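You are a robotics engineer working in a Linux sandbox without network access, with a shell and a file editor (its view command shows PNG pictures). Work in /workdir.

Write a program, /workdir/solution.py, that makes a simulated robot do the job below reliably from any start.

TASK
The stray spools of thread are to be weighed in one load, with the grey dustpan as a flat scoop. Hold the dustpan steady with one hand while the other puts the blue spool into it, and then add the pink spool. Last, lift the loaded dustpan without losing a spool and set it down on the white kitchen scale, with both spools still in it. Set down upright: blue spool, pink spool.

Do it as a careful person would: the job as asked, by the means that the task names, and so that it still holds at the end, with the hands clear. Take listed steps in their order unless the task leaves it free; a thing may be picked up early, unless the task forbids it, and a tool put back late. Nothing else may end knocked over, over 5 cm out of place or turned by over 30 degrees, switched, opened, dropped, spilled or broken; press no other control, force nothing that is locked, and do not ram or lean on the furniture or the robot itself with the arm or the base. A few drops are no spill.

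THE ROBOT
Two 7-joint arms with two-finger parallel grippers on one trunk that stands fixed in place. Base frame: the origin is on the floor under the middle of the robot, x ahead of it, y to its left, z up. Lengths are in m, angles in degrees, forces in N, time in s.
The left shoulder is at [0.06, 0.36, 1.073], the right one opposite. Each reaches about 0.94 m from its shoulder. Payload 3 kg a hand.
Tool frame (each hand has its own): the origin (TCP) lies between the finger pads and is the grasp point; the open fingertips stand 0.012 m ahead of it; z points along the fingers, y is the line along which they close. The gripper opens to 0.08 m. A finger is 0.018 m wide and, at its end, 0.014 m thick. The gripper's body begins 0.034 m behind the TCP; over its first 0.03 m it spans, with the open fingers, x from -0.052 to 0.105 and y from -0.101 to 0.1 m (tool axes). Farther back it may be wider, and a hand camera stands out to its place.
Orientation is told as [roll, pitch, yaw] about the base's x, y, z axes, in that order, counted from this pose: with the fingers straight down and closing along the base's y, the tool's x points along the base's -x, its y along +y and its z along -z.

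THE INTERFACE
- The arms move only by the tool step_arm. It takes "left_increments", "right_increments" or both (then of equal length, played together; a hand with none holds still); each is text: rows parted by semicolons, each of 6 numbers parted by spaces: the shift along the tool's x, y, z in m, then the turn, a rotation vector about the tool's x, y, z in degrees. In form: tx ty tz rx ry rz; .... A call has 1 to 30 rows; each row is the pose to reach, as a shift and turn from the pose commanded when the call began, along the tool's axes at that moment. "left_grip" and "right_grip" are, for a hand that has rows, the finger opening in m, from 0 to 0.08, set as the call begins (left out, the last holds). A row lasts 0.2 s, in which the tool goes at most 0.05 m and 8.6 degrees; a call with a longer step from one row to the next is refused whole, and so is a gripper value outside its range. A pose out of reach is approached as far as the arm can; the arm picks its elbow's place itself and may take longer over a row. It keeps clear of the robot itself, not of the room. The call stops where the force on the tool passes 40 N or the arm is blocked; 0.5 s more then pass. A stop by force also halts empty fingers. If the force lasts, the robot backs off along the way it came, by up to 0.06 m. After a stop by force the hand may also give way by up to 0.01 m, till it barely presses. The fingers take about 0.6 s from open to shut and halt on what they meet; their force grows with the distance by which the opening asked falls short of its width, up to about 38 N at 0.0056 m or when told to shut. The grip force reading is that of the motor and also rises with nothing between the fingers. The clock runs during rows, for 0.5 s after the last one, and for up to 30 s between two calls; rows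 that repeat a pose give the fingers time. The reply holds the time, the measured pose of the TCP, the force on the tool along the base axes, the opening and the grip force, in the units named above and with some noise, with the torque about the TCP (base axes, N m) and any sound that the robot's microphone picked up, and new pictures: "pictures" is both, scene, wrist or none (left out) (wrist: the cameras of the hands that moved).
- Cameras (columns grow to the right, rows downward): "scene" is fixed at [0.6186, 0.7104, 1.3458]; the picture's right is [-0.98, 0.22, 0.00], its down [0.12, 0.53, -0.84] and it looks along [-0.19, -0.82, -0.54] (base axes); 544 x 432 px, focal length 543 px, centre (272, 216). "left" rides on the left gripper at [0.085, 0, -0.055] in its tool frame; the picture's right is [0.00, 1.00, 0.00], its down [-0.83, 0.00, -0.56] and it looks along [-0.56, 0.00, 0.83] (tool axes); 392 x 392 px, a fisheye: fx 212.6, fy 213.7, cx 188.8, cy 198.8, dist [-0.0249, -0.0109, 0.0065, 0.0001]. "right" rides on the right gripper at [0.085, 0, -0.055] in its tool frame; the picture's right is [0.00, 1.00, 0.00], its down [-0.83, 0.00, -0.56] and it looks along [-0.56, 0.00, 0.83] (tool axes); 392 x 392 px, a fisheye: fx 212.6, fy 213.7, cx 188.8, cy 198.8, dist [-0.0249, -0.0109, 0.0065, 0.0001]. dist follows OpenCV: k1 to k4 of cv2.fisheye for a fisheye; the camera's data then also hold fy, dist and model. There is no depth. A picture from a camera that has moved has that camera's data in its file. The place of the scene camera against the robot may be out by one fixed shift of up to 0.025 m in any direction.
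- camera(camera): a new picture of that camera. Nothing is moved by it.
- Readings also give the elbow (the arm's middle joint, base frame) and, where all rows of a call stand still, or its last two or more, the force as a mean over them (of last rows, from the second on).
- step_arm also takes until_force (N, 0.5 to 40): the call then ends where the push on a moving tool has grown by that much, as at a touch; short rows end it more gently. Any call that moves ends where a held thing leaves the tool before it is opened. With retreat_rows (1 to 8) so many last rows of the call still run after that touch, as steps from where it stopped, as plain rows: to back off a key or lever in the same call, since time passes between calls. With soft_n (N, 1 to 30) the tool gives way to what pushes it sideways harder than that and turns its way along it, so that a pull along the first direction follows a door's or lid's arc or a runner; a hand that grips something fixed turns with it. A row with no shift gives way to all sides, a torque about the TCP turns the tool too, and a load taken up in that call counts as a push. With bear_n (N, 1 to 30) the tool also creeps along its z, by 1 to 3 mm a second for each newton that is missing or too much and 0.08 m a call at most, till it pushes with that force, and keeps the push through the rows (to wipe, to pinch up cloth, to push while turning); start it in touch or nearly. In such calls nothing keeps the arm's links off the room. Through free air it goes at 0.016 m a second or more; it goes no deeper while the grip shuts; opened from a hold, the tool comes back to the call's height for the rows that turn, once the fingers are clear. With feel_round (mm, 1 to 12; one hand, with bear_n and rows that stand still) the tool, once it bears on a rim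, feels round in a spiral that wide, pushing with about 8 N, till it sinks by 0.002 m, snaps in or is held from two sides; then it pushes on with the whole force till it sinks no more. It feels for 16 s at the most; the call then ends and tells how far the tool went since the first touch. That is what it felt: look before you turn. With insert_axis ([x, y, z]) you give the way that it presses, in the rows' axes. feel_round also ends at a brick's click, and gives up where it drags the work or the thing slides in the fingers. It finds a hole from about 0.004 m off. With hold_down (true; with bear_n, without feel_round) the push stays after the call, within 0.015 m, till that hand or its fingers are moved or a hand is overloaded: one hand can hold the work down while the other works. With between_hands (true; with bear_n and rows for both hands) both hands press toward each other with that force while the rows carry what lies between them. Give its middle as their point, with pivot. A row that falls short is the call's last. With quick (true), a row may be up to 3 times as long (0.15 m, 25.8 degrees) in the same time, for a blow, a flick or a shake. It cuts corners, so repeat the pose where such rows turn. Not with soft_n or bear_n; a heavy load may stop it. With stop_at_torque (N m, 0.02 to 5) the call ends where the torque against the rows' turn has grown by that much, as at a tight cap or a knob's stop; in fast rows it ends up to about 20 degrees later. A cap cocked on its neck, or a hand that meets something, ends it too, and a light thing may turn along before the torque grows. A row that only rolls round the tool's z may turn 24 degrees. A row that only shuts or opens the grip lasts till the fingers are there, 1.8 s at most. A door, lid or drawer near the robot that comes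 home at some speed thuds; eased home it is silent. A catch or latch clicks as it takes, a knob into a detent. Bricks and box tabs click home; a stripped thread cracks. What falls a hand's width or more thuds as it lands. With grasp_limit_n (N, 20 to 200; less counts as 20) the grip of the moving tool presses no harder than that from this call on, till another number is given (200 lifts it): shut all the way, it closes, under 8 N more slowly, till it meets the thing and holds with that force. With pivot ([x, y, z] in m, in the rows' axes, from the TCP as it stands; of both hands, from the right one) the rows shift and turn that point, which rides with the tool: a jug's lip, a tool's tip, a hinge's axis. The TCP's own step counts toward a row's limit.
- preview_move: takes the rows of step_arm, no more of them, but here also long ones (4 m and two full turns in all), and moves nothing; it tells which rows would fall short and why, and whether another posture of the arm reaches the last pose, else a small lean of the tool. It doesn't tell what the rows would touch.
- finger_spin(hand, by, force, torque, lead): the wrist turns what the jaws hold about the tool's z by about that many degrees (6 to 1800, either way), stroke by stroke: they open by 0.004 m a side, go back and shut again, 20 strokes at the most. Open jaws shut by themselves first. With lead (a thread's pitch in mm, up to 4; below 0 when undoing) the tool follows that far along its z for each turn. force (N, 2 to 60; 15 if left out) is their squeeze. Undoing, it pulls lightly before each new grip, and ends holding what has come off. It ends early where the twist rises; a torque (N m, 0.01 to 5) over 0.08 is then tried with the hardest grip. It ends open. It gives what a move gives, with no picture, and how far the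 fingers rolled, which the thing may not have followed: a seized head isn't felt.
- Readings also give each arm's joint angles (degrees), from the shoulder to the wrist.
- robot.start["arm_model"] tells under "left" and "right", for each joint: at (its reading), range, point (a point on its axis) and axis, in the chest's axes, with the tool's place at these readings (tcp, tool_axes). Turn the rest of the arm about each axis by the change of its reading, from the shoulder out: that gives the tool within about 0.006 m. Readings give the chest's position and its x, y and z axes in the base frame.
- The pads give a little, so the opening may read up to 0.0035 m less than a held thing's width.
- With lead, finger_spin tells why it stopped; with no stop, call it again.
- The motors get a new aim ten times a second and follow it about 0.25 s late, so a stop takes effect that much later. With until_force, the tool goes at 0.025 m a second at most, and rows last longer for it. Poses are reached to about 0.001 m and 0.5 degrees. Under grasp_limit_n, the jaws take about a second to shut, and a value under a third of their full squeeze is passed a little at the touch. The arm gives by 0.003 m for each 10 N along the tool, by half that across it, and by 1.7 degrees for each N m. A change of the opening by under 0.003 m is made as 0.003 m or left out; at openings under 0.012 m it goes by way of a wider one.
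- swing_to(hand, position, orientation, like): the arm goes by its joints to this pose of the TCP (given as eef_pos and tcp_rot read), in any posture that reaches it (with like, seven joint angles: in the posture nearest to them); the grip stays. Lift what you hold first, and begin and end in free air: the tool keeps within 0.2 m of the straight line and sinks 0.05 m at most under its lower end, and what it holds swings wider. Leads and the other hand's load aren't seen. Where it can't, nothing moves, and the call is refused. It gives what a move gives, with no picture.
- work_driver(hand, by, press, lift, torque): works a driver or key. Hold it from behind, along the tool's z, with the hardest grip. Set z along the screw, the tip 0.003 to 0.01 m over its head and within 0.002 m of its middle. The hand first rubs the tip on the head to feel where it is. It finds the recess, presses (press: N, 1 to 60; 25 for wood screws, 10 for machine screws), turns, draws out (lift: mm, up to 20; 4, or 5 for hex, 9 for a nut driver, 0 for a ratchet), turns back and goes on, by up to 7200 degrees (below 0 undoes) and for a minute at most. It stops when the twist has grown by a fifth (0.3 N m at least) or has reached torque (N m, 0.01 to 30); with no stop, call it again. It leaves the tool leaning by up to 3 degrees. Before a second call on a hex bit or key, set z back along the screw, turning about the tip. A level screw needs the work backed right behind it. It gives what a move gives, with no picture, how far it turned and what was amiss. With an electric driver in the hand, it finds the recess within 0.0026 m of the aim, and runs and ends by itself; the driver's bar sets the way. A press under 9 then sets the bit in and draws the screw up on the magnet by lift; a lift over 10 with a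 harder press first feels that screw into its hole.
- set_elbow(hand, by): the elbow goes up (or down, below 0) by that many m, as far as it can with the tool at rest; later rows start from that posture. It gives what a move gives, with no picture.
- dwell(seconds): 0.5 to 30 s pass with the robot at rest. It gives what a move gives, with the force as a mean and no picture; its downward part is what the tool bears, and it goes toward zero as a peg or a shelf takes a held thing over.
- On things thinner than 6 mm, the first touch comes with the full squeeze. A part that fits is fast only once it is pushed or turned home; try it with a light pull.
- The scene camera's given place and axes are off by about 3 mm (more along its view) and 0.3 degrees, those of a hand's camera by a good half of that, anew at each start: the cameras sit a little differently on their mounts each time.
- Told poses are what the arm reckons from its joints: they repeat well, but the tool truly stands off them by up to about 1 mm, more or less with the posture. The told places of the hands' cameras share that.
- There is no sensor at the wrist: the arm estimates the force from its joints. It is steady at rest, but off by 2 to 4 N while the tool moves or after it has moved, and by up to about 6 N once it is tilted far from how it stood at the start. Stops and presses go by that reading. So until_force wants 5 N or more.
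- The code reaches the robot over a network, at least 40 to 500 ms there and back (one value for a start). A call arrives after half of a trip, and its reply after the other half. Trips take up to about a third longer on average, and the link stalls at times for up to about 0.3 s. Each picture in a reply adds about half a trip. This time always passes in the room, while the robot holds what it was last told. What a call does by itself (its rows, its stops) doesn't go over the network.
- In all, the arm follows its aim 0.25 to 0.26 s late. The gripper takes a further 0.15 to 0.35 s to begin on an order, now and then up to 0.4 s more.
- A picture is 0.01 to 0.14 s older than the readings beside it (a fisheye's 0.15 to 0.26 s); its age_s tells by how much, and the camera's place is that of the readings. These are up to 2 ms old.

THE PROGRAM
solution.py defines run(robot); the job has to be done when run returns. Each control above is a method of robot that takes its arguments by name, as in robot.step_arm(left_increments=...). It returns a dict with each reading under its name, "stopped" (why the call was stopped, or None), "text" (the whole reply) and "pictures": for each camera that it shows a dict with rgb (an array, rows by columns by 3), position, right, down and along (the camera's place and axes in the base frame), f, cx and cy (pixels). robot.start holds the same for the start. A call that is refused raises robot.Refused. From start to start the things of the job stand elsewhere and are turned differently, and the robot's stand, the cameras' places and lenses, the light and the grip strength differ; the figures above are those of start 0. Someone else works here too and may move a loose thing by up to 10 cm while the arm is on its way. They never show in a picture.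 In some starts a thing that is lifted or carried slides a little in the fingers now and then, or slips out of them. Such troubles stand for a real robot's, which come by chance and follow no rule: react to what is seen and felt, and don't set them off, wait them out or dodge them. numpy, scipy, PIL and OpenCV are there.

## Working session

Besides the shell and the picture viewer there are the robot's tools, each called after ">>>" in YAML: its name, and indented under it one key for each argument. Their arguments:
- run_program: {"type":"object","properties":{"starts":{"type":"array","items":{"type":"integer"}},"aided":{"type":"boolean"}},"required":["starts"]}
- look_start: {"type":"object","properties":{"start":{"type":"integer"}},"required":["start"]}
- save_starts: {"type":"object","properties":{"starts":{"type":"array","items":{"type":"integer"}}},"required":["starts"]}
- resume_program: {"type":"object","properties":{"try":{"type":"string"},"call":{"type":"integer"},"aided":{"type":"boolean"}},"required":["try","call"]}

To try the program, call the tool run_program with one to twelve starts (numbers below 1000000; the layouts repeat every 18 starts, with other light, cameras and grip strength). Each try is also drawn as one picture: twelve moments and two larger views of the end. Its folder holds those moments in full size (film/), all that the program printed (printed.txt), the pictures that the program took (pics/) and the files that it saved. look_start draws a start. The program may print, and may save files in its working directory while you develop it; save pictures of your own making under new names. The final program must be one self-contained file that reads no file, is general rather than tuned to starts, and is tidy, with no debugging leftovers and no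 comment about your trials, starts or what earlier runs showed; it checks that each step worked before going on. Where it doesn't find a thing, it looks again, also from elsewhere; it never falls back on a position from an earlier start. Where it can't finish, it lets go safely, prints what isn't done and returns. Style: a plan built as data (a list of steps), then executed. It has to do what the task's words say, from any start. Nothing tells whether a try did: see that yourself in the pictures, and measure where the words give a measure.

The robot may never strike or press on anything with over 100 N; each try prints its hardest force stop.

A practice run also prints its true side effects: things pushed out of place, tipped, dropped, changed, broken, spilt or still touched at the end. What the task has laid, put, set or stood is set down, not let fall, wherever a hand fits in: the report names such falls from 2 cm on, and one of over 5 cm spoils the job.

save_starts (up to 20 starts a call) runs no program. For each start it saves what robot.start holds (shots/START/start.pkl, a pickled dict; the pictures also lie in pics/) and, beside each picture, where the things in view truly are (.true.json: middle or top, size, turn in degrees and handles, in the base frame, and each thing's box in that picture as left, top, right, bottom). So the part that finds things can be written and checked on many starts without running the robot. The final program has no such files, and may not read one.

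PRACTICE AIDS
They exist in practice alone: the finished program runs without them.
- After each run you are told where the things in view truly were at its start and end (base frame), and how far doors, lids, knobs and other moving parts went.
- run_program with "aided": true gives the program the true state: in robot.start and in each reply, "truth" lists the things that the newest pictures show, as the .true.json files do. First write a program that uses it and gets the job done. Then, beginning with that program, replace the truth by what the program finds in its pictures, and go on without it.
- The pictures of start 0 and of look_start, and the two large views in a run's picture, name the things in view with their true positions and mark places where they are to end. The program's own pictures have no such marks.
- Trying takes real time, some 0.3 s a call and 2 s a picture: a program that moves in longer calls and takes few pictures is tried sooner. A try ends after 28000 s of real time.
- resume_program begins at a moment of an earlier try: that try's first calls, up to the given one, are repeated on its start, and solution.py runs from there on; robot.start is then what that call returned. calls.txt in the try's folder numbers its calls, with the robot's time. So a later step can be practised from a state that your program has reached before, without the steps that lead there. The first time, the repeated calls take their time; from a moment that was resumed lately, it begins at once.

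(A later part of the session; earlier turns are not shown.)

View /workdir/tmp/scene_a.png

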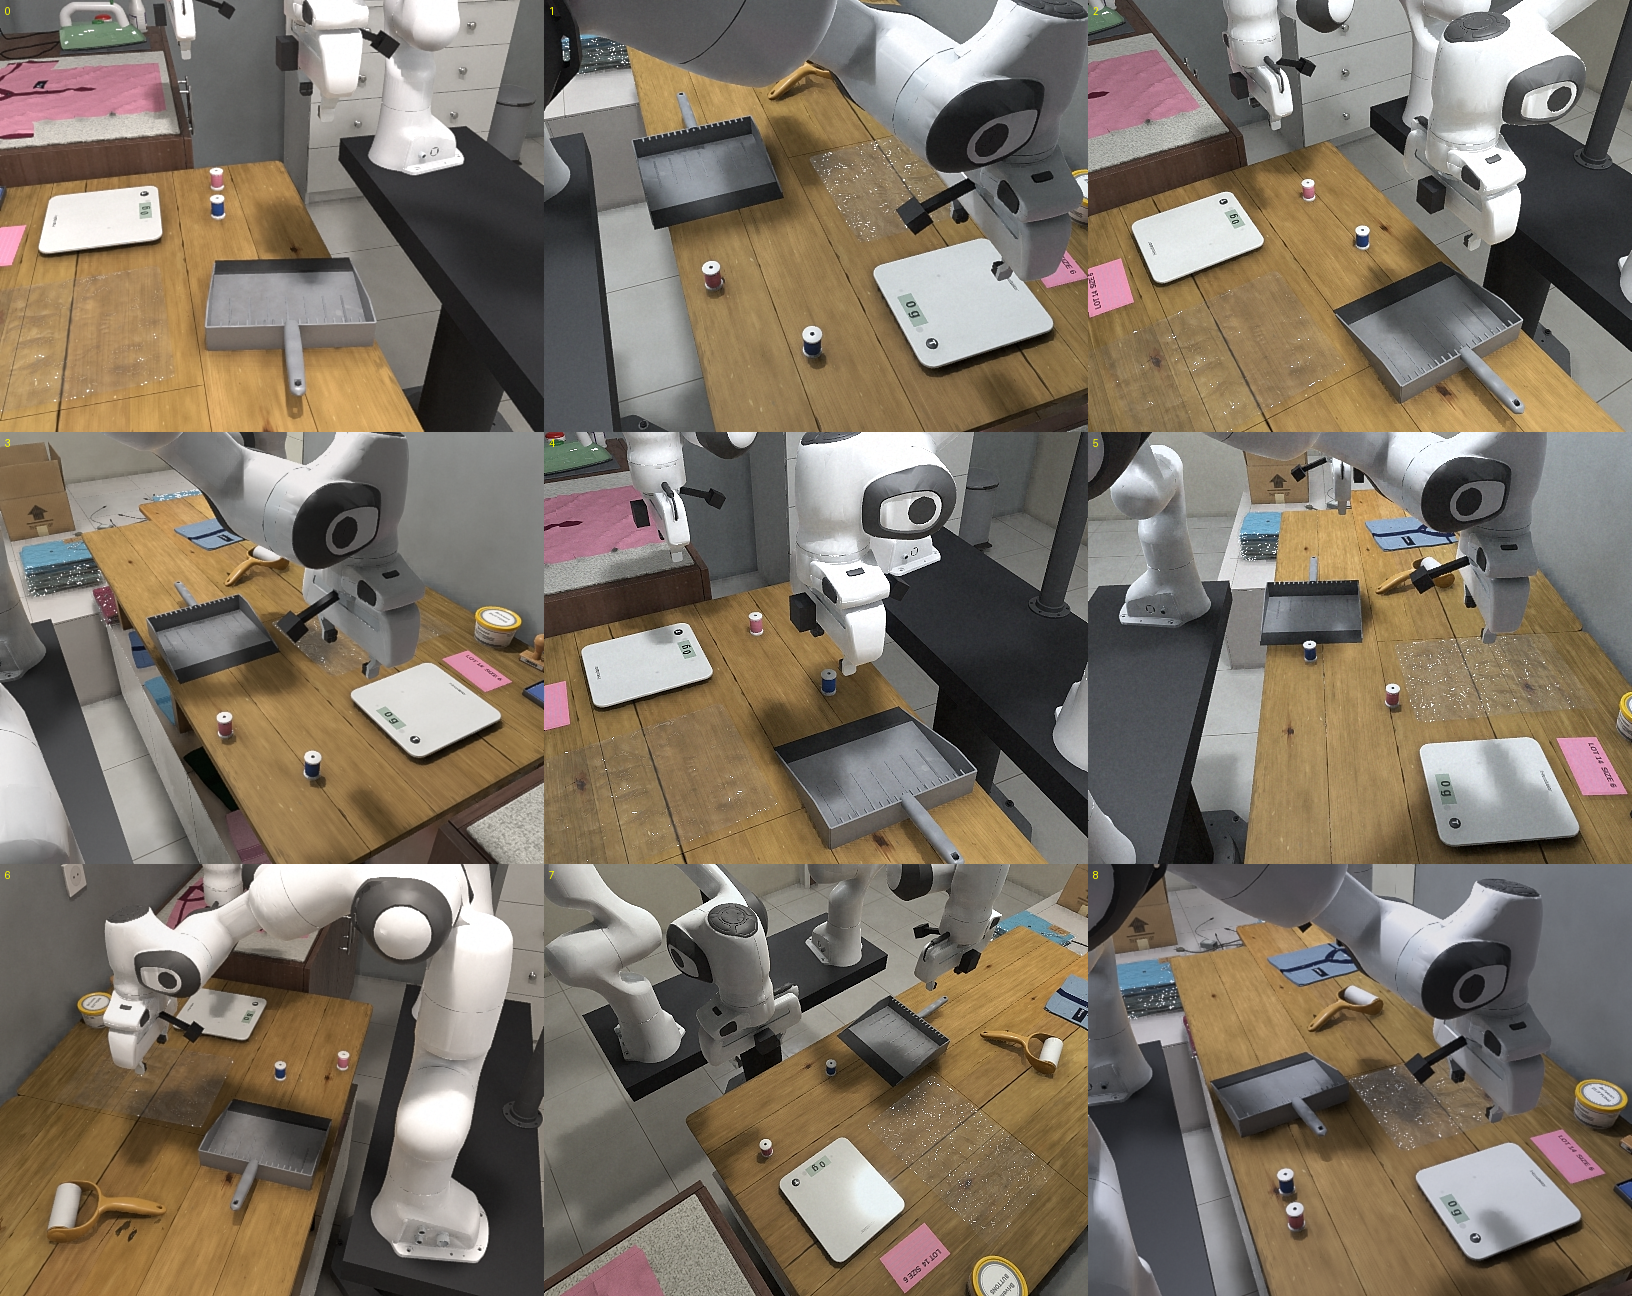

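View /workdir/tmp/scene_b.png

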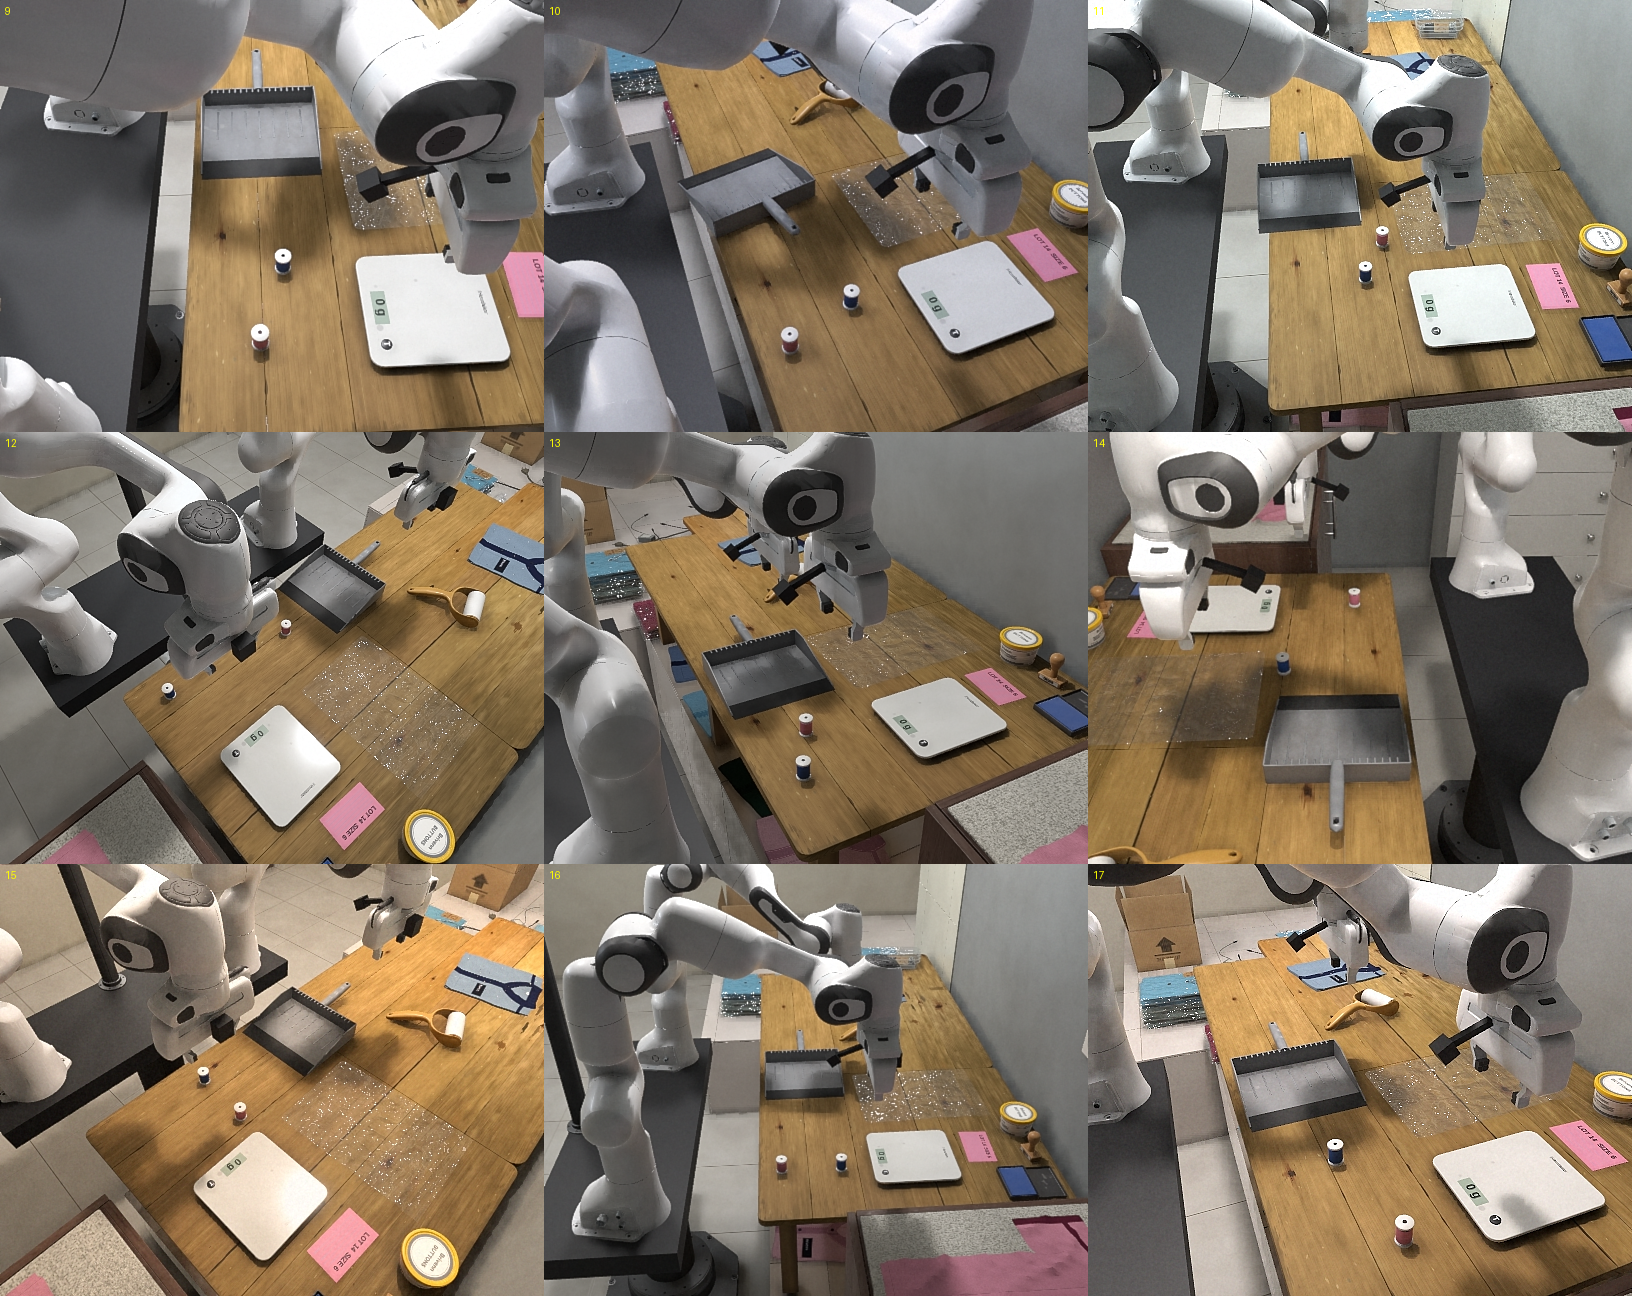

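```bash
cd /workdir; python3 -c "
import json,pickle
for i in range(18):
    d=pickle.load(open(f'shots/{i}/start.pkl','rb'))
    print('==',i,'L',d['left_eef_pos'],d['left_tcp_rot'],'R',d['right_eef_pos'],d['right_tcp_rot'],'cam',d['pictures']['scene']['position'],d['pictures']['scene']['f'],'chest',d['chest position'])
    seen=set()
    for c in ('scene','left','right'):
        for t in json.load(open(f'shots/{i}/pics/000_{c}.true.json'))['things']:
            k=(t['name'],str(t.get('centre',t.get('top'))))
            if k in seen: continue
            seen.add(k)
            print('   ',c[0],t['name'],t.get('centre',t.get('top')),t.get('size'),t.get('yaw'),t.get('foot_top_z',''),t.get('handles',''))
"
```

```text
== 0 L [0.4076, 0.0512, 1.071] [0.0, 0.0, 0.0] R [0.5477, -0.4147, 1.0224] [0.0, 0.1, 0.0] cam [0.6186 0.7104 1.3458] 542.8 chest [-0.0001, 0.0002, 1.0728]
    s dustpan [0.461, 0.139, 0.772] [0.343, 0.245, 0.064] -101.0 [0.74, 0.804] [[0.482, 0.255, 0.789]]
    s thread spool [0.522, -0.195, 0.761] [0.028, 0.028, 0.043] -81.0 [0.74, 0.783] 
    s dustpan [0.454, 0.102, 0.745] [0.143, 0.202] -101.0  
    s thread spool [0.508, -0.309, 0.761] [0.028, 0.028, 0.043] -24.0 [0.74, 0.783] 
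    s kitchen scale pan [0.763, -0.22, 0.758] [0.176, 0.14] -90.0  
    s kitchen scale tare button [0.663, -0.285, 0.759] None None  [[0.663, -0.285, 0.761]]
    s kitchen scale [0.745, -0.22, 0.749] [0.2, 0.22, 0.018] -90.0 [0.74, 0.758] 
== 1 L [0.5387, 0.3454, 1.0123] [0.0, 0.1, -0.2] R [0.6304, -0.2541, 0.9903] [0.0, 0.0, 0.0] cam [ 0.2922 -0.651   1.4816] 587.0 chest [0.0002, -0.0001, 1.073]
    s dustpan [0.383, 0.324, 0.772] [0.343, 0.245, 0.064] -89.0 [0.74, 0.804] [[0.38, 0.442, 0.789]]
    s thread spool [0.45, -0.178, 0.761] [0.028, 0.028, 0.043] -48.0 [0.74, 0.783] 
    s dustpan [0.384, 0.286, 0.745] [0.143, 0.202] -89.0  
    s thread spool [0.34, -0.008, 0.761] [0.028, 0.028, 0.043] -179.0 [0.74, 0.783] 
    s kitchen scale pan [0.713, -0.17, 0.758] [0.176, 0.14] -90.0  
    s kitchen scale tare button [0.613, -0.235, 0.759] None None  [[0.613, -0.235, 0.761]]
    s kitchen scale [0.695, -0.17, 0.749] [0.2, 0.22, 0.018] -90.0 [0.74, 0.758] 
    s lint roller [0.672, 0.523, 0.763] [0.118, 0.216, 0.047] -69.0 [0.74, 0.787] 
    s lot card [0.885, -0.13, 0.741] [0.127, 0.076, 0.002] -93.0 [0.74, 0.742] 
    s sticky roll [0.752, 0.553, 0.763] None None  
    s ink pad [0.975, -0.285, 0.748] [0.11, 0.144, 0.016] -90.0 [0.74, 0.756] 
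    s flat poly bag [0.773, 0.13, 0.742] None None  
== 2 L [0.477, 0.2248, 1.0013] [0.0, 0.0, 0.0] R [0.5693, -0.2219, 0.9838] [0.0, 0.0, 0.0] cam [0.8896 0.6688 1.528 ] 564.2 chest [-0.0002, -0.0, 1.073]
    s dustpan [0.48, 0.258, 0.772] [0.343, 0.245, 0.064] -90.0 [0.74, 0.804] [[0.48, 0.377, 0.789]]
    s thread spool [0.468, -0.03, 0.761] [0.028, 0.028, 0.043] 57.0 [0.74, 0.783] 
    s dustpan [0.48, 0.22, 0.745] [0.143, 0.202] -90.0  
    s thread spool [0.49, -0.223, 0.761] [0.028, 0.028, 0.043] -109.0 [0.74, 0.783] 
    s kitchen scale pan [0.763, -0.22, 0.758] [0.176, 0.14] -90.0  
    s kitchen scale tare button [0.663, -0.285, 0.759] None None  [[0.663, -0.285, 0.761]]
    s kitchen scale [0.745, -0.22, 0.749] [0.2, 0.22, 0.018] -90.0 [0.74, 0.758] 
    s lint roller [0.721, 0.473, 0.763] [0.118, 0.216, 0.047] -69.0 [0.74, 0.787] 
    s lot card [0.935, -0.18, 0.741] [0.127, 0.076, 0.002] -93.0 [0.74, 0.742] 
== 3 L [0.6246, 0.1977, 0.9834] [0.0, 0.0, 0.0] R [0.5049, -0.2707, 0.9991] [0.0, 0.0, 0.0] cam [ 0.1378 -0.7049  1.3861] 487.0 chest [-0.0001, -0.0001, 1.0729]
    s dustpan [0.48, 0.258, 0.772] [0.343, 0.245, 0.064] -90.0 [0.74, 0.804] [[0.48, 0.377, 0.789]]
    s thread spool [0.471, -0.249, 0.761] [0.028, 0.028, 0.043] 109.0 [0.74, 0.783] 
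    s dustpan [0.48, 0.22, 0.745] [0.143, 0.202] -90.0  
    s thread spool [0.383, -0.092, 0.761] [0.028, 0.028, 0.043] -165.0 [0.74, 0.783] 
    s kitchen scale pan [0.763, -0.22, 0.758] [0.176, 0.14] -90.0  
    s kitchen scale tare button [0.663, -0.285, 0.759] None None  [[0.663, -0.285, 0.761]]
    s flat poly bag [0.822, 0.081, 0.742] None None  
    s kitchen scale [0.745, -0.22, 0.749] [0.2, 0.22, 0.018] -90.0 [0.74, 0.758] 
    s lint roller [0.721, 0.473, 0.763] [0.118, 0.216, 0.047] -69.0 [0.74, 0.787] 
    s sticky roll [0.801, 0.503, 0.763] None None  
== 4 L [0.4887, 0.2224, 0.9897] [0.0, 0.1, 0.0] R [0.6085, -0.1911, 0.9806] [0.0, 0.0, 0.0] cam [0.7897 0.8046 1.4624] 593.5 chest [-0.0, 0.0001, 1.0729]
    s dustpan [0.43, 0.308, 0.772] [0.343, 0.245, 0.064] -90.0 [0.74, 0.804] [[0.43, 0.426, 0.789]]
    s thread spool [0.405, 0.046, 0.761] [0.028, 0.028, 0.043] -172.0 [0.74, 0.783] 
    s dustpan [0.43, 0.27, 0.745] [0.143, 0.202] -90.0  
    s thread spool [0.459, -0.191, 0.761] [0.028, 0.028, 0.043] -168.0 [0.74, 0.783] 
    s kitchen scale pan [0.713, -0.17, 0.758] [0.176, 0.14] -90.0  
    s kitchen scale tare button [0.613, -0.235, 0.759] None None  [[0.613, -0.235, 0.761]]
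    s kitchen scale [0.695, -0.17, 0.749] [0.2, 0.22, 0.018] -90.0 [0.74, 0.758] 
    s lot card [0.885, -0.13, 0.741] [0.127, 0.076, 0.002] -93.0 [0.74, 0.742] 
    s flat poly bag [0.773, 0.13, 0.742] None None  
    s lint roller [0.672, 0.523, 0.763] [0.118, 0.216, 0.047] -69.0 [0.74, 0.787] 
    s ink pad [0.975, -0.285, 0.748] [0.11, 0.144, 0.016] -90.0 [0.74, 0.756] 
== 5 L [0.4794, 0.3439, 1.0191] [0.0, 0.0, -0.1] R [0.6602, -0.1623, 1.0278] [0.0, 0.0, 0.0] cam [ 0.4375 -0.7649  1.4395] 489.3 chest [-0.0001, -0.0, 1.0729]
    s dustpan [0.4, 0.344, 0.772] [0.343, 0.245, 0.064] -92.0 [0.74, 0.804] [[0.405, 0.462, 0.789]]
    s thread spool [0.392, 0.115, 0.761] [0.028, 0.028, 0.043] 155.0 [0.74, 0.783] 
    s dustpan [0.399, 0.306, 0.745] [0.143, 0.202] -92.0  
    s thread spool [0.556, -0.044, 0.761] [0.028, 0.028, 0.043] 9.0 [0.74, 0.783] 
    s kitchen scale pan [0.713, -0.27, 0.758] [0.176, 0.14] -90.0  
    s kitchen scale [0.695, -0.27, 0.749] [0.2, 0.22, 0.018] -90.0 [0.74, 0.758] 
    s lint roller [0.671, 0.423, 0.763] [0.118, 0.216, 0.047] -69.0 [0.74, 0.787] 
    s kitchen scale tare button [0.613, -0.335, 0.759] None None  [[0.613, -0.335, 0.761]]
    s flat poly bag [0.772, 0.031, 0.742] None None  
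    s lot card [0.885, -0.23, 0.741] [0.127, 0.076, 0.002] -93.0 [0.74, 0.742] 
    s sticky roll [0.751, 0.453, 0.763] None None  
    s lid [1.015, -0.16, 0.796] [0.1, 0.1, 0.01] -90.0 [0.791, 0.801] 
    s button tub [1.015, -0.16, 0.769] [0.092, 0.092, 0.057] -90.0 [0.74, 0.797] 
== 6 L [0.5885, 0.3259, 1.0114] [0.0, 0.0, 0.0] R [0.6031, -0.1307, 1.003] [0.0, -0.1, 0.0] cam [0.1131 1.1134 1.7241] 593.5 chest [0.0001, 0.0002, 1.0729]
    s dustpan [0.38, 0.308, 0.772] [0.343, 0.245, 0.064] -90.0 [0.74, 0.804] [[0.38, 0.427, 0.789]]
    s thread spool [0.414, 0.031, 0.761] [0.028, 0.028, 0.043] 117.0 [0.74, 0.783] 
    s dustpan [0.38, 0.27, 0.745] [0.143, 0.202] -90.0  
    s thread spool [0.273, -0.053, 0.761] [0.028, 0.028, 0.043] 1.0 [0.74, 0.783] 
    s kitchen scale pan [0.663, -0.17, 0.758] [0.176, 0.14] -90.0  
    s kitchen scale [0.645, -0.17, 0.749] [0.2, 0.22, 0.018] -90.0 [0.74, 0.758] 
    s kitchen scale tare button [0.563, -0.235, 0.759] None None  [[0.563, -0.235, 0.761]]
    s lint roller [0.621, 0.523, 0.763] [0.118, 0.216, 0.047] -69.0 [0.74, 0.787] 
    s lot card [0.835, -0.13, 0.741] [0.127, 0.076, 0.002] -93.0 [0.74, 0.742] 
    s sticky roll [0.701, 0.553, 0.763] None None  
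    s flat poly bag [0.722, 0.131, 0.742] None None  
    s lid [0.965, -0.06, 0.796] [0.1, 0.1, 0.01] -90.0 [0.791, 0.801] 
    s ink pad [0.925, -0.285, 0.748] [0.11, 0.144, 0.016] -90.0 [0.74, 0.756] 
    s rubber stamp [0.965, -0.175, 0.779] [0.062, 0.032, 0.078] -82.0 [0.74, 0.818] [[0.965, -0.175, 0.801]]
    s button tub [0.965, -0.06, 0.769] [0.092, 0.092, 0.057] -90.0 [0.74, 0.797] 
== 7 L [0.575, 0.2097, 1.0376] [0.0, 0.0, 0.0] R [0.4835, -0.2364, 1.0125] [0.0, 0.0, 0.0] cam [ 0.9397 -0.4463  1.588 ] 382.3 chest [0.0, 0.0, 1.0731]
    s dustpan [0.48, 0.258, 0.772] [0.343, 0.245, 0.064] -90.0 [0.74, 0.804] [[0.48, 0.376, 0.789]]
    s thread spool [0.458, -0.016, 0.761] [0.028, 0.028, 0.043] 2.0 [0.74, 0.783] 
    s dustpan [0.48, 0.22, 0.745] [0.143, 0.202] -90.0  
    s thread spool [0.553, -0.291, 0.761] [0.028, 0.028, 0.043] 24.0 [0.74, 0.783] 
    s kitchen scale pan [0.763, -0.22, 0.758] [0.176, 0.14] -90.0  
    s kitchen scale tare button [0.663, -0.285, 0.759] None None  [[0.663, -0.285, 0.761]]
    s kitchen scale [0.745, -0.22, 0.749] [0.2, 0.22, 0.018] -90.0 [0.74, 0.758] 
    s lint roller [0.722, 0.473, 0.763] [0.118, 0.216, 0.047] -69.0 [0.74, 0.787] 
    s flat poly bag [0.822, 0.08, 0.742] None None  
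== 8 L [0.5536, 0.173, 1.0462] [0.0, 0.0, 0.0] R [0.5667, -0.2701, 1.0057] [0.0, 0.0, 0.0] cam [ 0.1781 -0.739   1.4676] 530.5 chest [0.0002, 0.0001, 1.0731]
    s dustpan [0.389, 0.117, 0.772] [0.343, 0.245, 0.064] 97.0 [0.74, 0.804] [[0.404, -0.001, 0.789]]
    s thread spool [0.319, -0.109, 0.761] [0.028, 0.028, 0.043] -158.0 [0.74, 0.783] 
    s dustpan [0.385, 0.154, 0.745] [0.143, 0.202] 97.0  
    s thread spool [0.312, -0.188, 0.761] [0.028, 0.028, 0.043] 16.0 [0.74, 0.783] 
    s kitchen scale pan [0.663, -0.27, 0.758] [0.176, 0.14] -90.0  
    s kitchen scale tare button [0.563, -0.335, 0.759] None None  [[0.563, -0.335, 0.761]]
    s kitchen scale [0.645, -0.27, 0.749] [0.2, 0.22, 0.018] -90.0 [0.74, 0.758] 
    s flat poly bag [0.722, 0.03, 0.742] None None  
    s lint roller [0.622, 0.423, 0.763] [0.118, 0.216, 0.047] -69.0 [0.74, 0.787] 
    s lot card [0.835, -0.23, 0.741] [0.127, 0.076, 0.002] -93.0 [0.74, 0.742] 
    s sticky roll [0.702, 0.453, 0.763] None None  
    s ink pad [0.925, -0.385, 0.748] [0.11, 0.144, 0.016] -90.0 [0.74, 0.756] 
== 9 L [0.5187, 0.1973, 1.0145] [0.0, 0.0, -0.1] R [0.5843, -0.2042, 1.0526] [-0.1, 0.1, 0.0] cam [ 0.3632 -0.5697  1.5589] 532.2 chest [0.0, -0.0, 1.0731]
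    s dustpan [0.38, 0.308, 0.772] [0.343, 0.245, 0.064] -90.0 [0.74, 0.804] [[0.38, 0.426, 0.789]]
    s thread spool [0.409, -0.077, 0.761] [0.028, 0.028, 0.043] 60.0 [0.74, 0.783] 
    s dustpan [0.38, 0.27, 0.745] [0.143, 0.202] -90.0  
    s thread spool [0.365, -0.215, 0.761] [0.028, 0.028, 0.043] 156.0 [0.74, 0.783] 
    s kitchen scale pan [0.663, -0.17, 0.758] [0.176, 0.14] -90.0  
    s kitchen scale tare button [0.563, -0.235, 0.759] None None  [[0.563, -0.235, 0.761]]
    s kitchen scale [0.645, -0.17, 0.749] [0.2, 0.22, 0.018] -90.0 [0.74, 0.758] 
    s flat poly bag [0.723, 0.13, 0.742] None None  
    s lot card [0.835, -0.13, 0.741] [0.127, 0.076, 0.002] -93.0 [0.74, 0.742] 
    s lint roller [0.622, 0.523, 0.763] [0.118, 0.216, 0.047] -69.0 [0.74, 0.787] 
== 10 L [0.5047, 0.1499, 1.0425] [0.0, 0.0, 0.0] R [0.492, -0.2597, 1.0585] [0.0, 0.0, 0.0] cam [ 0.1669 -0.6633  1.5068] 509.4 chest [0.0001, -0.0002, 1.0729]
    s dustpan [0.351, 0.168, 0.772] [0.343, 0.245, 0.064] 102.0 [0.74, 0.804] [[0.375, 0.052, 0.789]]
    s thread spool [0.429, -0.154, 0.761] [0.028, 0.028, 0.043] -5.0 [0.74, 0.783] 
    s dustpan [0.343, 0.205, 0.745] [0.143, 0.202] 102.0  
    s thread spool [0.297, -0.199, 0.761] [0.028, 0.028, 0.043] 130.0 [0.74, 0.783] 
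    s kitchen scale pan [0.663, -0.22, 0.758] [0.176, 0.14] -90.0  
    s kitchen scale tare button [0.563, -0.285, 0.759] None None  [[0.563, -0.285, 0.761]]
    s kitchen scale [0.645, -0.22, 0.749] [0.2, 0.22, 0.018] -90.0 [0.74, 0.758] 
    s flat poly bag [0.722, 0.08, 0.742] None None  
    s lint roller [0.622, 0.473, 0.763] [0.118, 0.216, 0.047] -69.0 [0.74, 0.787] 
== 11 L [0.5045, 0.2844, 0.9798] [0.0, 0.0, 0.0] R [0.6071, -0.2684, 1.0243] [0.0, 0.0, 0.0] cam [ 0.3807 -0.9854  1.6795] 593.5 chest [-0.0002, -0.0, 1.0731]
    s dustpan [0.385, 0.229, 0.772] [0.343, 0.245, 0.064] -89.0 [0.74, 0.804] [[0.384, 0.347, 0.789]]
    s thread spool [0.496, -0.118, 0.761] [0.028, 0.028, 0.043] -112.0 [0.74, 0.783] 
    s dustpan [0.386, 0.191, 0.745] [0.143, 0.202] -89.0  
    s thread spool [0.547, -0.011, 0.761] [0.028, 0.028, 0.043] 90.0 [0.74, 0.783] 
    s kitchen scale pan [0.713, -0.22, 0.758] [0.176, 0.14] -90.0  
    s kitchen scale tare button [0.613, -0.285, 0.759] None None  [[0.613, -0.285, 0.761]]
    s kitchen scale [0.695, -0.22, 0.749] [0.2, 0.22, 0.018] -90.0 [0.74, 0.758] 
    s lint roller [0.671, 0.473, 0.763] [0.118, 0.216, 0.047] -69.0 [0.74, 0.787] 
    s sticky roll [0.751, 0.503, 0.763] None None  
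    s lot card [0.885, -0.18, 0.741] [0.127, 0.076, 0.002] -93.0 [0.74, 0.742] 
    s flat poly bag [0.772, 0.081, 0.742] None None  
== 12 L [0.5096, 0.3947, 1.069] [0.1, 0.1, 0.0] R [0.5128, -0.1729, 1.0781] [0.0, 0.0, -0.1] cam [ 0.8182 -0.3557  1.6608] 385.8 chest [0.0, 0.0001, 1.0729]
    s dustpan [0.358, 0.371, 0.772] [0.343, 0.245, 0.064] -88.0 [0.74, 0.804] [[0.353, 0.489, 0.789]]
    s thread spool [0.325, -0.26, 0.761] [0.028, 0.028, 0.043] 24.0 [0.74, 0.783] 
    s dustpan [0.359, 0.333, 0.745] [0.143, 0.202] -88.0  
    s thread spool [0.381, 0.099, 0.761] [0.028, 0.028, 0.043] -3.0 [0.74, 0.783] 
    s kitchen scale pan [0.663, -0.17, 0.758] [0.176, 0.14] -90.0  
    s kitchen scale tare button [0.563, -0.235, 0.759] None None  [[0.563, -0.235, 0.761]]
    s lint roller [0.621, 0.523, 0.763] [0.118, 0.216, 0.047] -69.0 [0.74, 0.787] 
    s kitchen scale [0.645, -0.17, 0.749] [0.2, 0.22, 0.018] -90.0 [0.74, 0.758] 
    s sticky roll [0.701, 0.553, 0.763] None None  
== 13 L [0.4797, 0.0747, 0.9833] [0.0, 0.0, 0.0] R [0.4259, -0.3284, 1.0846] [0.0, -0.1, -0.1] cam [ 0.0275 -1.0495  1.5442] 593.5 chest [-0.0, -0.0001, 1.073]
    s dustpan [0.433, 0.094, 0.772] [0.343, 0.245, 0.064] -90.0 [0.74, 0.804] [[0.432, 0.212, 0.789]]
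    s thread spool [0.371, -0.296, 0.761] [0.028, 0.028, 0.043] -77.0 [0.74, 0.783] 
    s dustpan [0.433, 0.056, 0.745] [0.143, 0.202] -90.0  
    s thread spool [0.429, -0.186, 0.761] [0.028, 0.028, 0.043] -168.0 [0.74, 0.783] 
    s kitchen scale pan [0.713, -0.27, 0.758] [0.176, 0.14] -90.0  
    s kitchen scale tare button [0.613, -0.335, 0.759] None None  [[0.613, -0.335, 0.761]]
    s flat poly bag [0.772, 0.03, 0.742] None None  
    s kitchen scale [0.695, -0.27, 0.749] [0.2, 0.22, 0.018] -90.0 [0.74, 0.758] 
    s lint roller [0.672, 0.423, 0.763] [0.118, 0.216, 0.047] -69.0 [0.74, 0.787] 
== 14 L [0.6283, 0.2378, 1.0346] [0.0, 0.0, 0.0] R [0.511, -0.2137, 0.9814] [0.0, 0.0, 0.0] cam [0.424  0.8364 1.4518] 506.4 chest [0.0001, -0.0001, 1.0729]
    s dustpan [0.43, 0.258, 0.772] [0.343, 0.245, 0.064] -90.0 [0.74, 0.804] [[0.43, 0.376, 0.789]]
    s thread spool [0.548, 0.011, 0.761] [0.028, 0.028, 0.043] 77.0 [0.74, 0.783] 
    s dustpan [0.43, 0.22, 0.745] [0.143, 0.202] -90.0  
    s thread spool [0.393, -0.245, 0.761] [0.028, 0.028, 0.043] -23.0 [0.74, 0.783] 
    s kitchen scale pan [0.713, -0.22, 0.758] [0.176, 0.14] -90.0  
    s kitchen scale tare button [0.613, -0.285, 0.759] None None  [[0.613, -0.285, 0.761]]
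    s kitchen scale [0.695, -0.22, 0.749] [0.2, 0.22, 0.018] -90.0 [0.74, 0.758] 
    s lint roller [0.672, 0.473, 0.763] [0.118, 0.216, 0.047] -69.0 [0.74, 0.787] 
    s flat poly bag [0.772, 0.08, 0.742] None None  
    s sticky roll [0.752, 0.503, 0.763] None None  
    s lot card [0.885, -0.18, 0.741] [0.127, 0.076, 0.002] -93.0 [0.74, 0.742] 
== 15 L [0.5822, 0.3663, 1.039] [0.0, 0.1, -0.1] R [0.5112, -0.1089, 1.0172] [0.0, 0.0, 0.0] cam [ 0.9424 -0.4035  1.5484] 396.7 chest [0.0001, 0.0001, 1.073]
    s dustpan [0.43, 0.308, 0.772] [0.343, 0.245, 0.064] -90.0 [0.74, 0.804] [[0.43, 0.426, 0.789]]
    s thread spool [0.375, -0.056, 0.761] [0.028, 0.028, 0.043] -38.0 [0.74, 0.783] 
    s dustpan [0.43, 0.27, 0.745] [0.143, 0.202] -90.0  
    s thread spool [0.524, -0.067, 0.761] [0.028, 0.028, 0.043] -164.0 [0.74, 0.783] 
    s kitchen scale pan [0.713, -0.17, 0.758] [0.176, 0.14] -90.0  
    s kitchen scale tare button [0.613, -0.235, 0.759] None None  [[0.613, -0.235, 0.761]]
    s lint roller [0.672, 0.523, 0.763] [0.118, 0.216, 0.047] -69.0 [0.74, 0.787] 
    s kitchen scale [0.695, -0.17, 0.749] [0.2, 0.22, 0.018] -90.0 [0.74, 0.758] 
    s sticky roll [0.752, 0.553, 0.763] None None  
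    s flat poly bag [0.773, 0.13, 0.742] None None  
== 16 L [0.6143, 0.2383, 0.9967] [0.0, 0.0, 0.0] R [0.6128, -0.3338, 1.0667] [0.0, 0.0, 0.0] cam [ 0.4019 -1.4123  1.7768] 593.5 chest [0.0, -0.0, 1.073]
    s dustpan [0.48, 0.258, 0.772] [0.343, 0.245, 0.064] -90.0 [0.74, 0.804] [[0.48, 0.377, 0.789]]
    s thread spool [0.555, -0.244, 0.761] [0.028, 0.028, 0.043] 133.0 [0.74, 0.783] 
    s dustpan [0.48, 0.22, 0.745] [0.143, 0.202] -90.0  
    s thread spool [0.401, -0.24, 0.761] [0.028, 0.028, 0.043] 55.0 [0.74, 0.783] 
    s kitchen scale pan [0.763, -0.22, 0.758] [0.176, 0.14] -90.0  
    s kitchen scale tare button [0.663, -0.285, 0.759] None None  [[0.663, -0.285, 0.761]]
    s lint roller [0.721, 0.473, 0.763] [0.118, 0.216, 0.047] -69.0 [0.74, 0.787] 
    s kitchen scale [0.745, -0.22, 0.749] [0.2, 0.22, 0.018] -90.0 [0.74, 0.758] 
    s flat poly bag [0.822, 0.081, 0.742] None None  
    s sticky roll [0.801, 0.503, 0.763] None None  
== 17 L [0.5498, 0.2693, 0.9914] [0.0, 0.0, 0.0] R [0.6185, -0.1827, 0.9842] [0.0, 0.0, 0.0] cam [ 0.2442 -0.6668  1.3714] 508.5 chest [-0.0, -0.0, 1.0729]
    s dustpan [0.43, 0.308, 0.772] [0.343, 0.245, 0.064] -90.0 [0.74, 0.804] [[0.43, 0.426, 0.789]]
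    s thread spool [0.434, -0.003, 0.761] [0.028, 0.028, 0.043] -144.0 [0.74, 0.783] 
    s dustpan [0.43, 0.27, 0.745] [0.143, 0.202] -90.0  
    s thread spool [0.473, -0.206, 0.761] [0.028, 0.028, 0.043] -26.0 [0.74, 0.783] 
    s kitchen scale pan [0.713, -0.17, 0.758] [0.176, 0.14] -90.0  
    s kitchen scale tare button [0.613, -0.235, 0.759] None None  [[0.613, -0.235, 0.761]]
    s kitchen scale [0.695, -0.17, 0.749] [0.2, 0.22, 0.018] -90.0 [0.74, 0.758] 
    s lint roller [0.672, 0.523, 0.763] [0.118, 0.216, 0.047] -69.0 [0.74, 0.787] 
    s flat poly bag [0.773, 0.13, 0.742] None None  
    s lot card [0.885, -0.13, 0.741] [0.127, 0.076, 0.002] -93.0 [0.74, 0.742] 
    s sticky roll [0.752, 0.553, 0.763] None None  
    s ink pad [0.975, -0.285, 0.748] [0.11, 0.144, 0.016] -90.0 [0.74, 0.756] 
```

```bash
cd /workdir; python3 -c "
from PIL import Image, ImageDraw
for name,rng in (('a',range(0,6)),('b',range(6,12)),('c',range(12,18))):
    W=Image.new('RGB',(392*4,392*3))
    for k,i in enumerate(rng):
        for j,c in enumerate(('right','left')):
            im=Image.open(f'shots/{i}/pics/000_{c}.png').convert('RGB')
            ImageDraw.Draw(im).text((5,5),f'{i} {c}',fill=(255,255,0))
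            W.paste(im,(((k%2)*2+j)*392,(k//2)*392))
    W.save(f'tmp/hand_{name}.png')
im=Image.open('shots/14/pics/000_scene.png').crop((150,220,350,420)).resize((800,800),Image.LANCZOS)
im2=Image.open('shots/4/pics/000_scene.png').crop((220,212,440,432)).resize((800,800),Image.LANCZOS)
W=Image.new('RGB',(1600,800));W.paste(im,(0,0));W.paste(im2,(800,0));W.save('tmp/z.png')
"
```

```text
(no output)
```

View /workdir/tmp/hand_b.png

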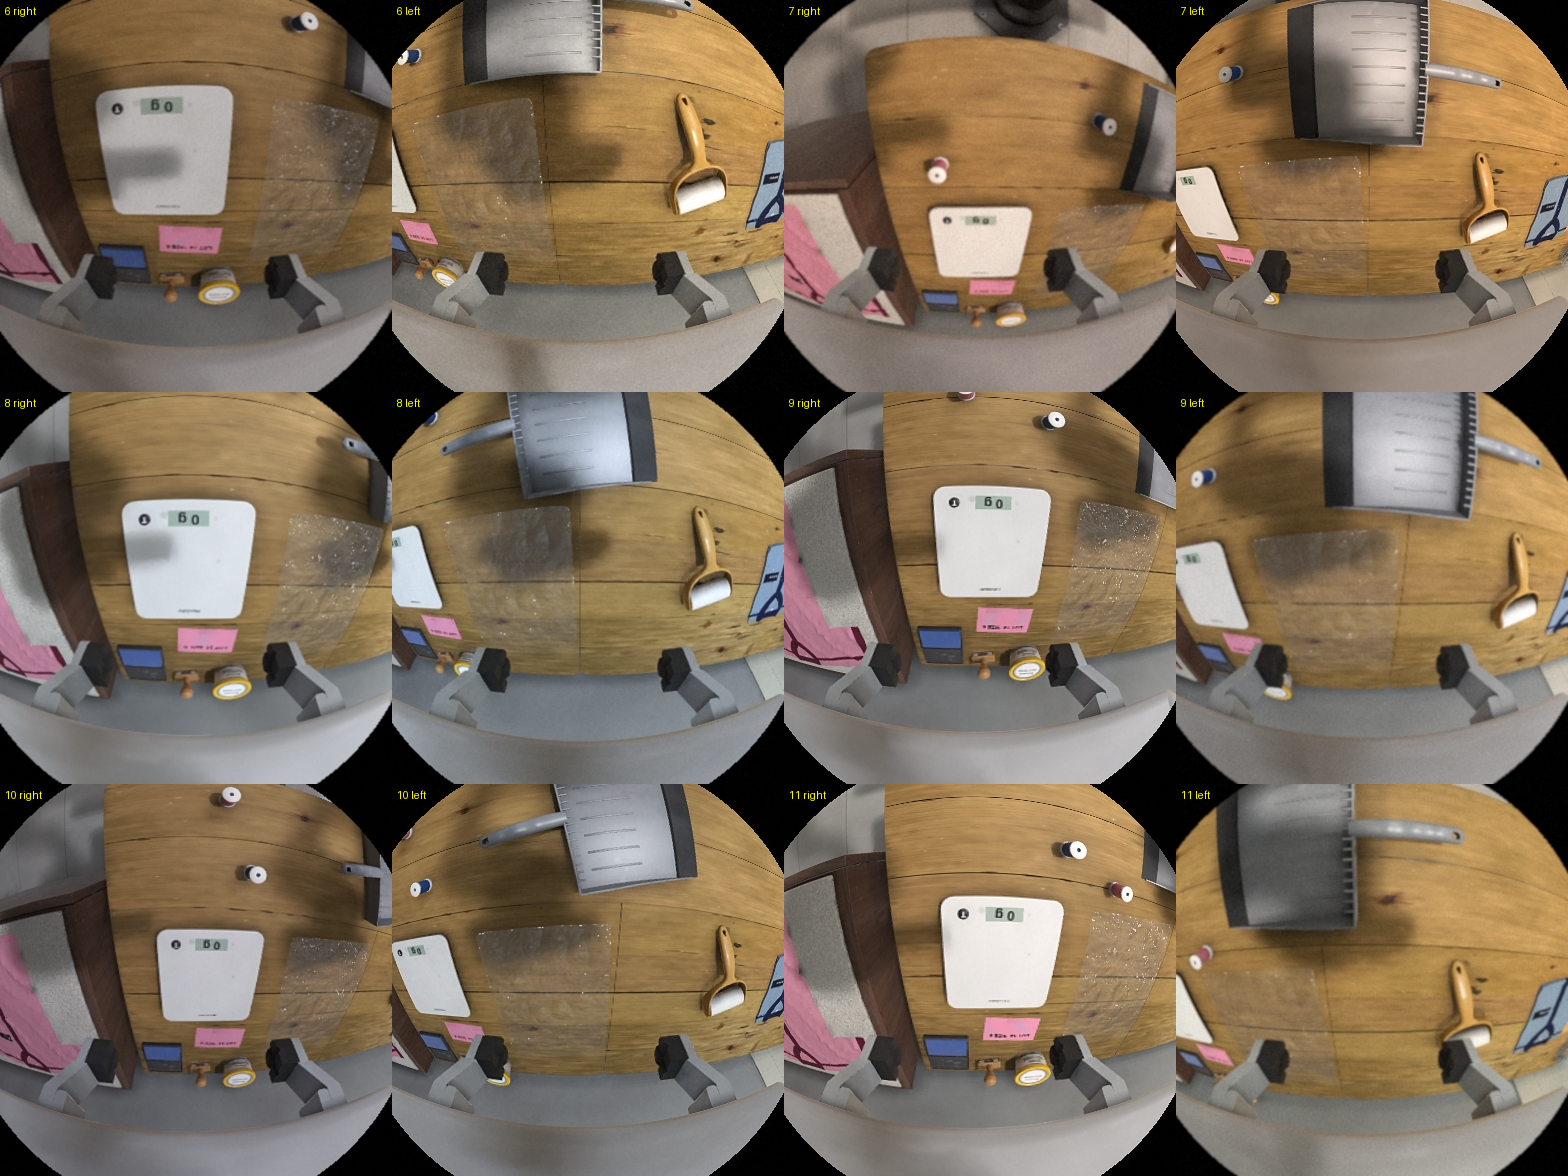

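View /workdir/tmp/z.png

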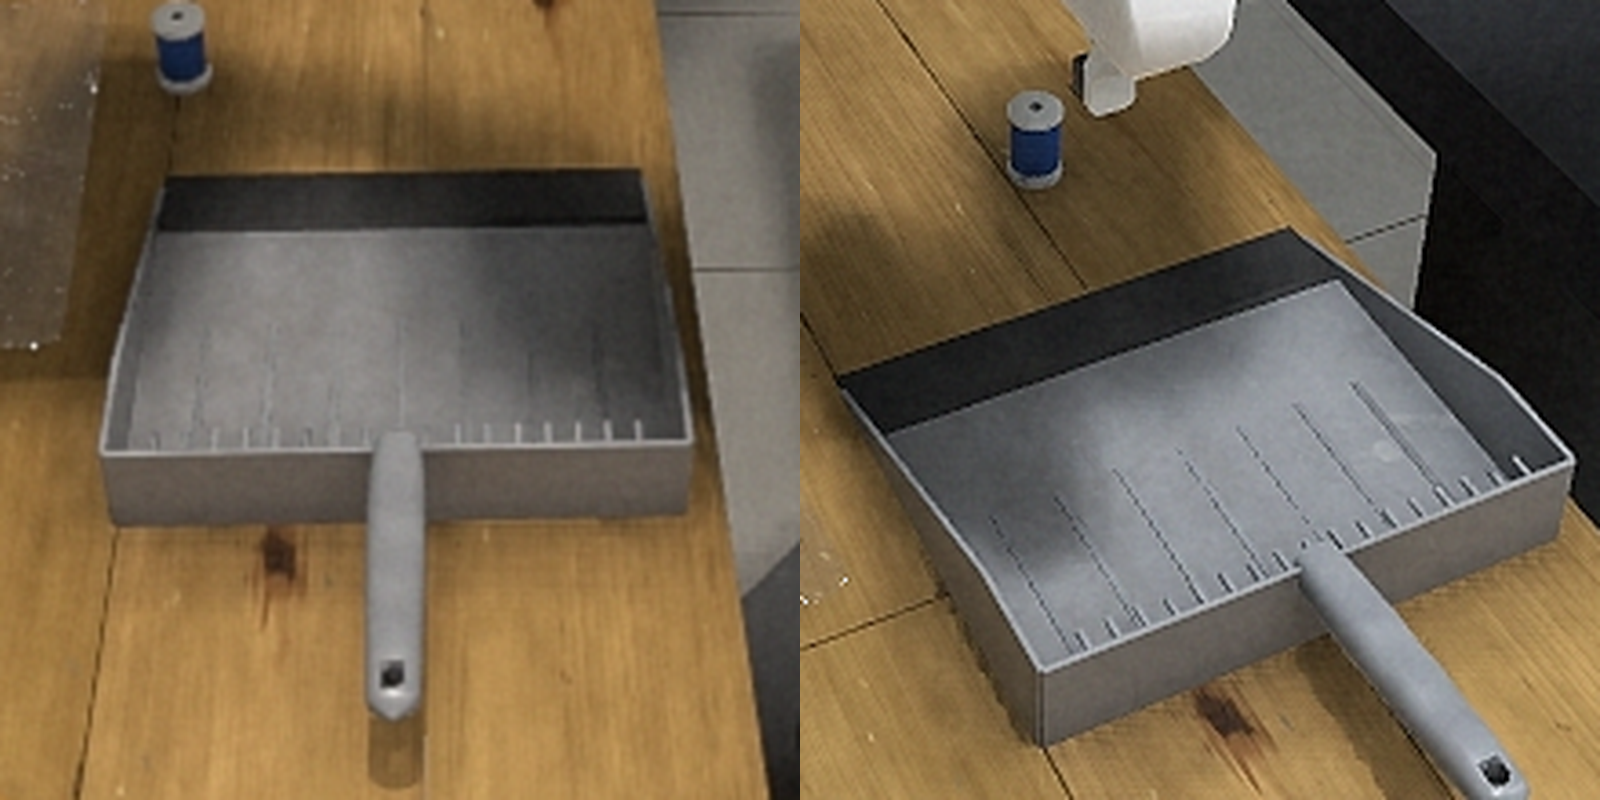

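```bash
cd /workdir; mkdir -p dev; cat > dev/base.py <<'EOF'
import numpy as np, pickle, time
from scipy.spatial.transform import Rotation as Rot
R0=np.diag([-1.,1,-1])
def rot(rpy): return Rot.from_euler('xyz',rpy,degrees=True).as_matrix()@R0
def tool(yaw,lean=0.):
    # lean about tool y; positive: camera side up
    return rot([0,0,yaw])@Rot.from_euler('y',lean,degrees=True).as_matrix()
class B:
    def __init__(s,robot):
        s.r=robot; s.st=robot.start; s.log=[]
    def pose(s,h): return np.array(s.st[h+'_eef_pos']),rot(s.st[h+'_tcp_rot'])
    def rows(s,h,p,R,n):
        p0,Ra=s.pose(h)
        d=Ra.T@(np.array(p)-p0); rv=np.degrees(Rot.from_matrix(Ra.T@R).as_rotvec())
        t=np.arange(1,n+1)/n; t=0.5*t+0.5*(3*t*t-2*t**3)
        return '; '.join(' '.join('%.5f'%v for v in np.r_[d*k,rv*k]) for k in t)
    def need(s,h,p,R,step):
        p0,Ra=s.pose(h)
        return int(max(2,np.ceil(1.25*np.linalg.norm(np.array(p)-p0)/step),np.ceil(1.25*np.degrees(Rot.from_matrix(Ra.T@R).magnitude())/8.4)))
    def go(s,step=0.045,**kw):
        tg={h:kw.pop(h) for h in ('left','right') if h in kw}
        n=min(30,max(s.need(h,*t,step) for h,t in tg.items()))
        for h,t in tg.items(): kw[h+'_increments']=s.rows(h,*t,n)
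        s.st=s.r.step_arm(**kw); s.say(tg); return s.st
    def grip(s,h,w,n=5,**kw):
        kw[h+'_increments']=';'.join(['0 0 0 0 0 0']*n); kw[h+'_grip']=w
        s.st=s.r.step_arm(**kw); s.say([h]); return s.st
    def say(s,hs):
        st=s.st
        for h in hs:
            print('t=%.1f'%st['time'],h,st[h+'_eef_pos'],st[h+'_tcp_rot'],'F',st[h+'_ft_force'],'T',st[h+'_wrist_torque'],'op',st[h+'_opening'],st[h+'_finger_force'],'q',st[h+'_joint angles'],'stop',st['stopped'])
    def cam(s,c,tag=''):
        r=s.r.camera(camera=c); s.log.append((tag,c,r['pictures'][c],r.get('truth'),{k:v for k,v in r.items() if k not in('pictures','truth')})); return r
    def save(s): pickle.dump(s.log,open('log.pkl','wb'))
def things(tr):
    return tr['things'] if isinstance(tr,dict) else tr
EOF
cat > dev/e1.py <<'EOF'
def run(robot):
    b=B(robot)
    tr=things(robot.start['truth']); print(robot.start['truth'])
    pan=[t for t in tr if t['name']=='dustpan' and 'centre' in t][0]
    c=np.array(pan['centre']); h=np.array(pan['handles'][0])
    yaw=pan['yaw']
    b.go(left=([0.5,0.25,1.05],tool(0)),right=([0.45,-0.2,1.05],tool(0)))
    b.cam('left','survey'); r=b.cam('right','survey'); print(r['text'])
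    for p,y,l in (([c[0]+0.03,c[1]-0.03,0.92],0,0),([c[0]+0.1,c[1]+0.05,0.90],0,0),([c[0]-0.1,c[1]+0.05,0.85],0,0),([c[0]-0.13,c[1]+0.10,0.83],0,-10),([c[0]-0.05,c[1]+0.08,0.95],-45,0),([c[0],c[1]-0.05,0.9],-90,0),([h[0],h[1],0.9],-90,0),([h[0],h[1],0.84],-90,0)):
        b.go(left=(p,tool(y,l))); b.cam('left','geo')
    b.go(right=([c[0],c[1]-0.22,0.85],tool(90))); b.cam('right','geo')
    b.go(right=([c[0],c[1]-0.12,0.80],tool(90))); b.cam('right','geo')
    b.go(right=([c[0]-0.14,c[1]-0.15,0.85],tool(55))); b.cam('right','geo')
    b.go(left=([h[0],h[1],h[2]],tool(yaw)),step=0.02); b.cam('left','pre')
    b.grip('left',0.0); b.cam('left','held'); b.cam('right','held'); b.cam('scene','held')
    b.go(left=([h[0],h[1],h[2]+0.05],tool(yaw)),step=0.01); b.cam('left','up'); b.cam('right','up'); r=b.cam('scene','up'); print(r['truth'])
    r=robot.dwell(seconds=10); print(r['text']); r=b.cam('scene','up2'); print([t for t in things(r['truth']) if t['name']=='dustpan'])
    b.go(left=([h[0],h[1],h[2]],tool(yaw)),step=0.01); b.grip('left',0.08)
    b.go(left=([h[0],h[1],h[2]+0.1],tool(yaw)))
    b.save()
EOF
cat dev/base.py dev/e1.py > solution.py
```

```text
(no output)
```

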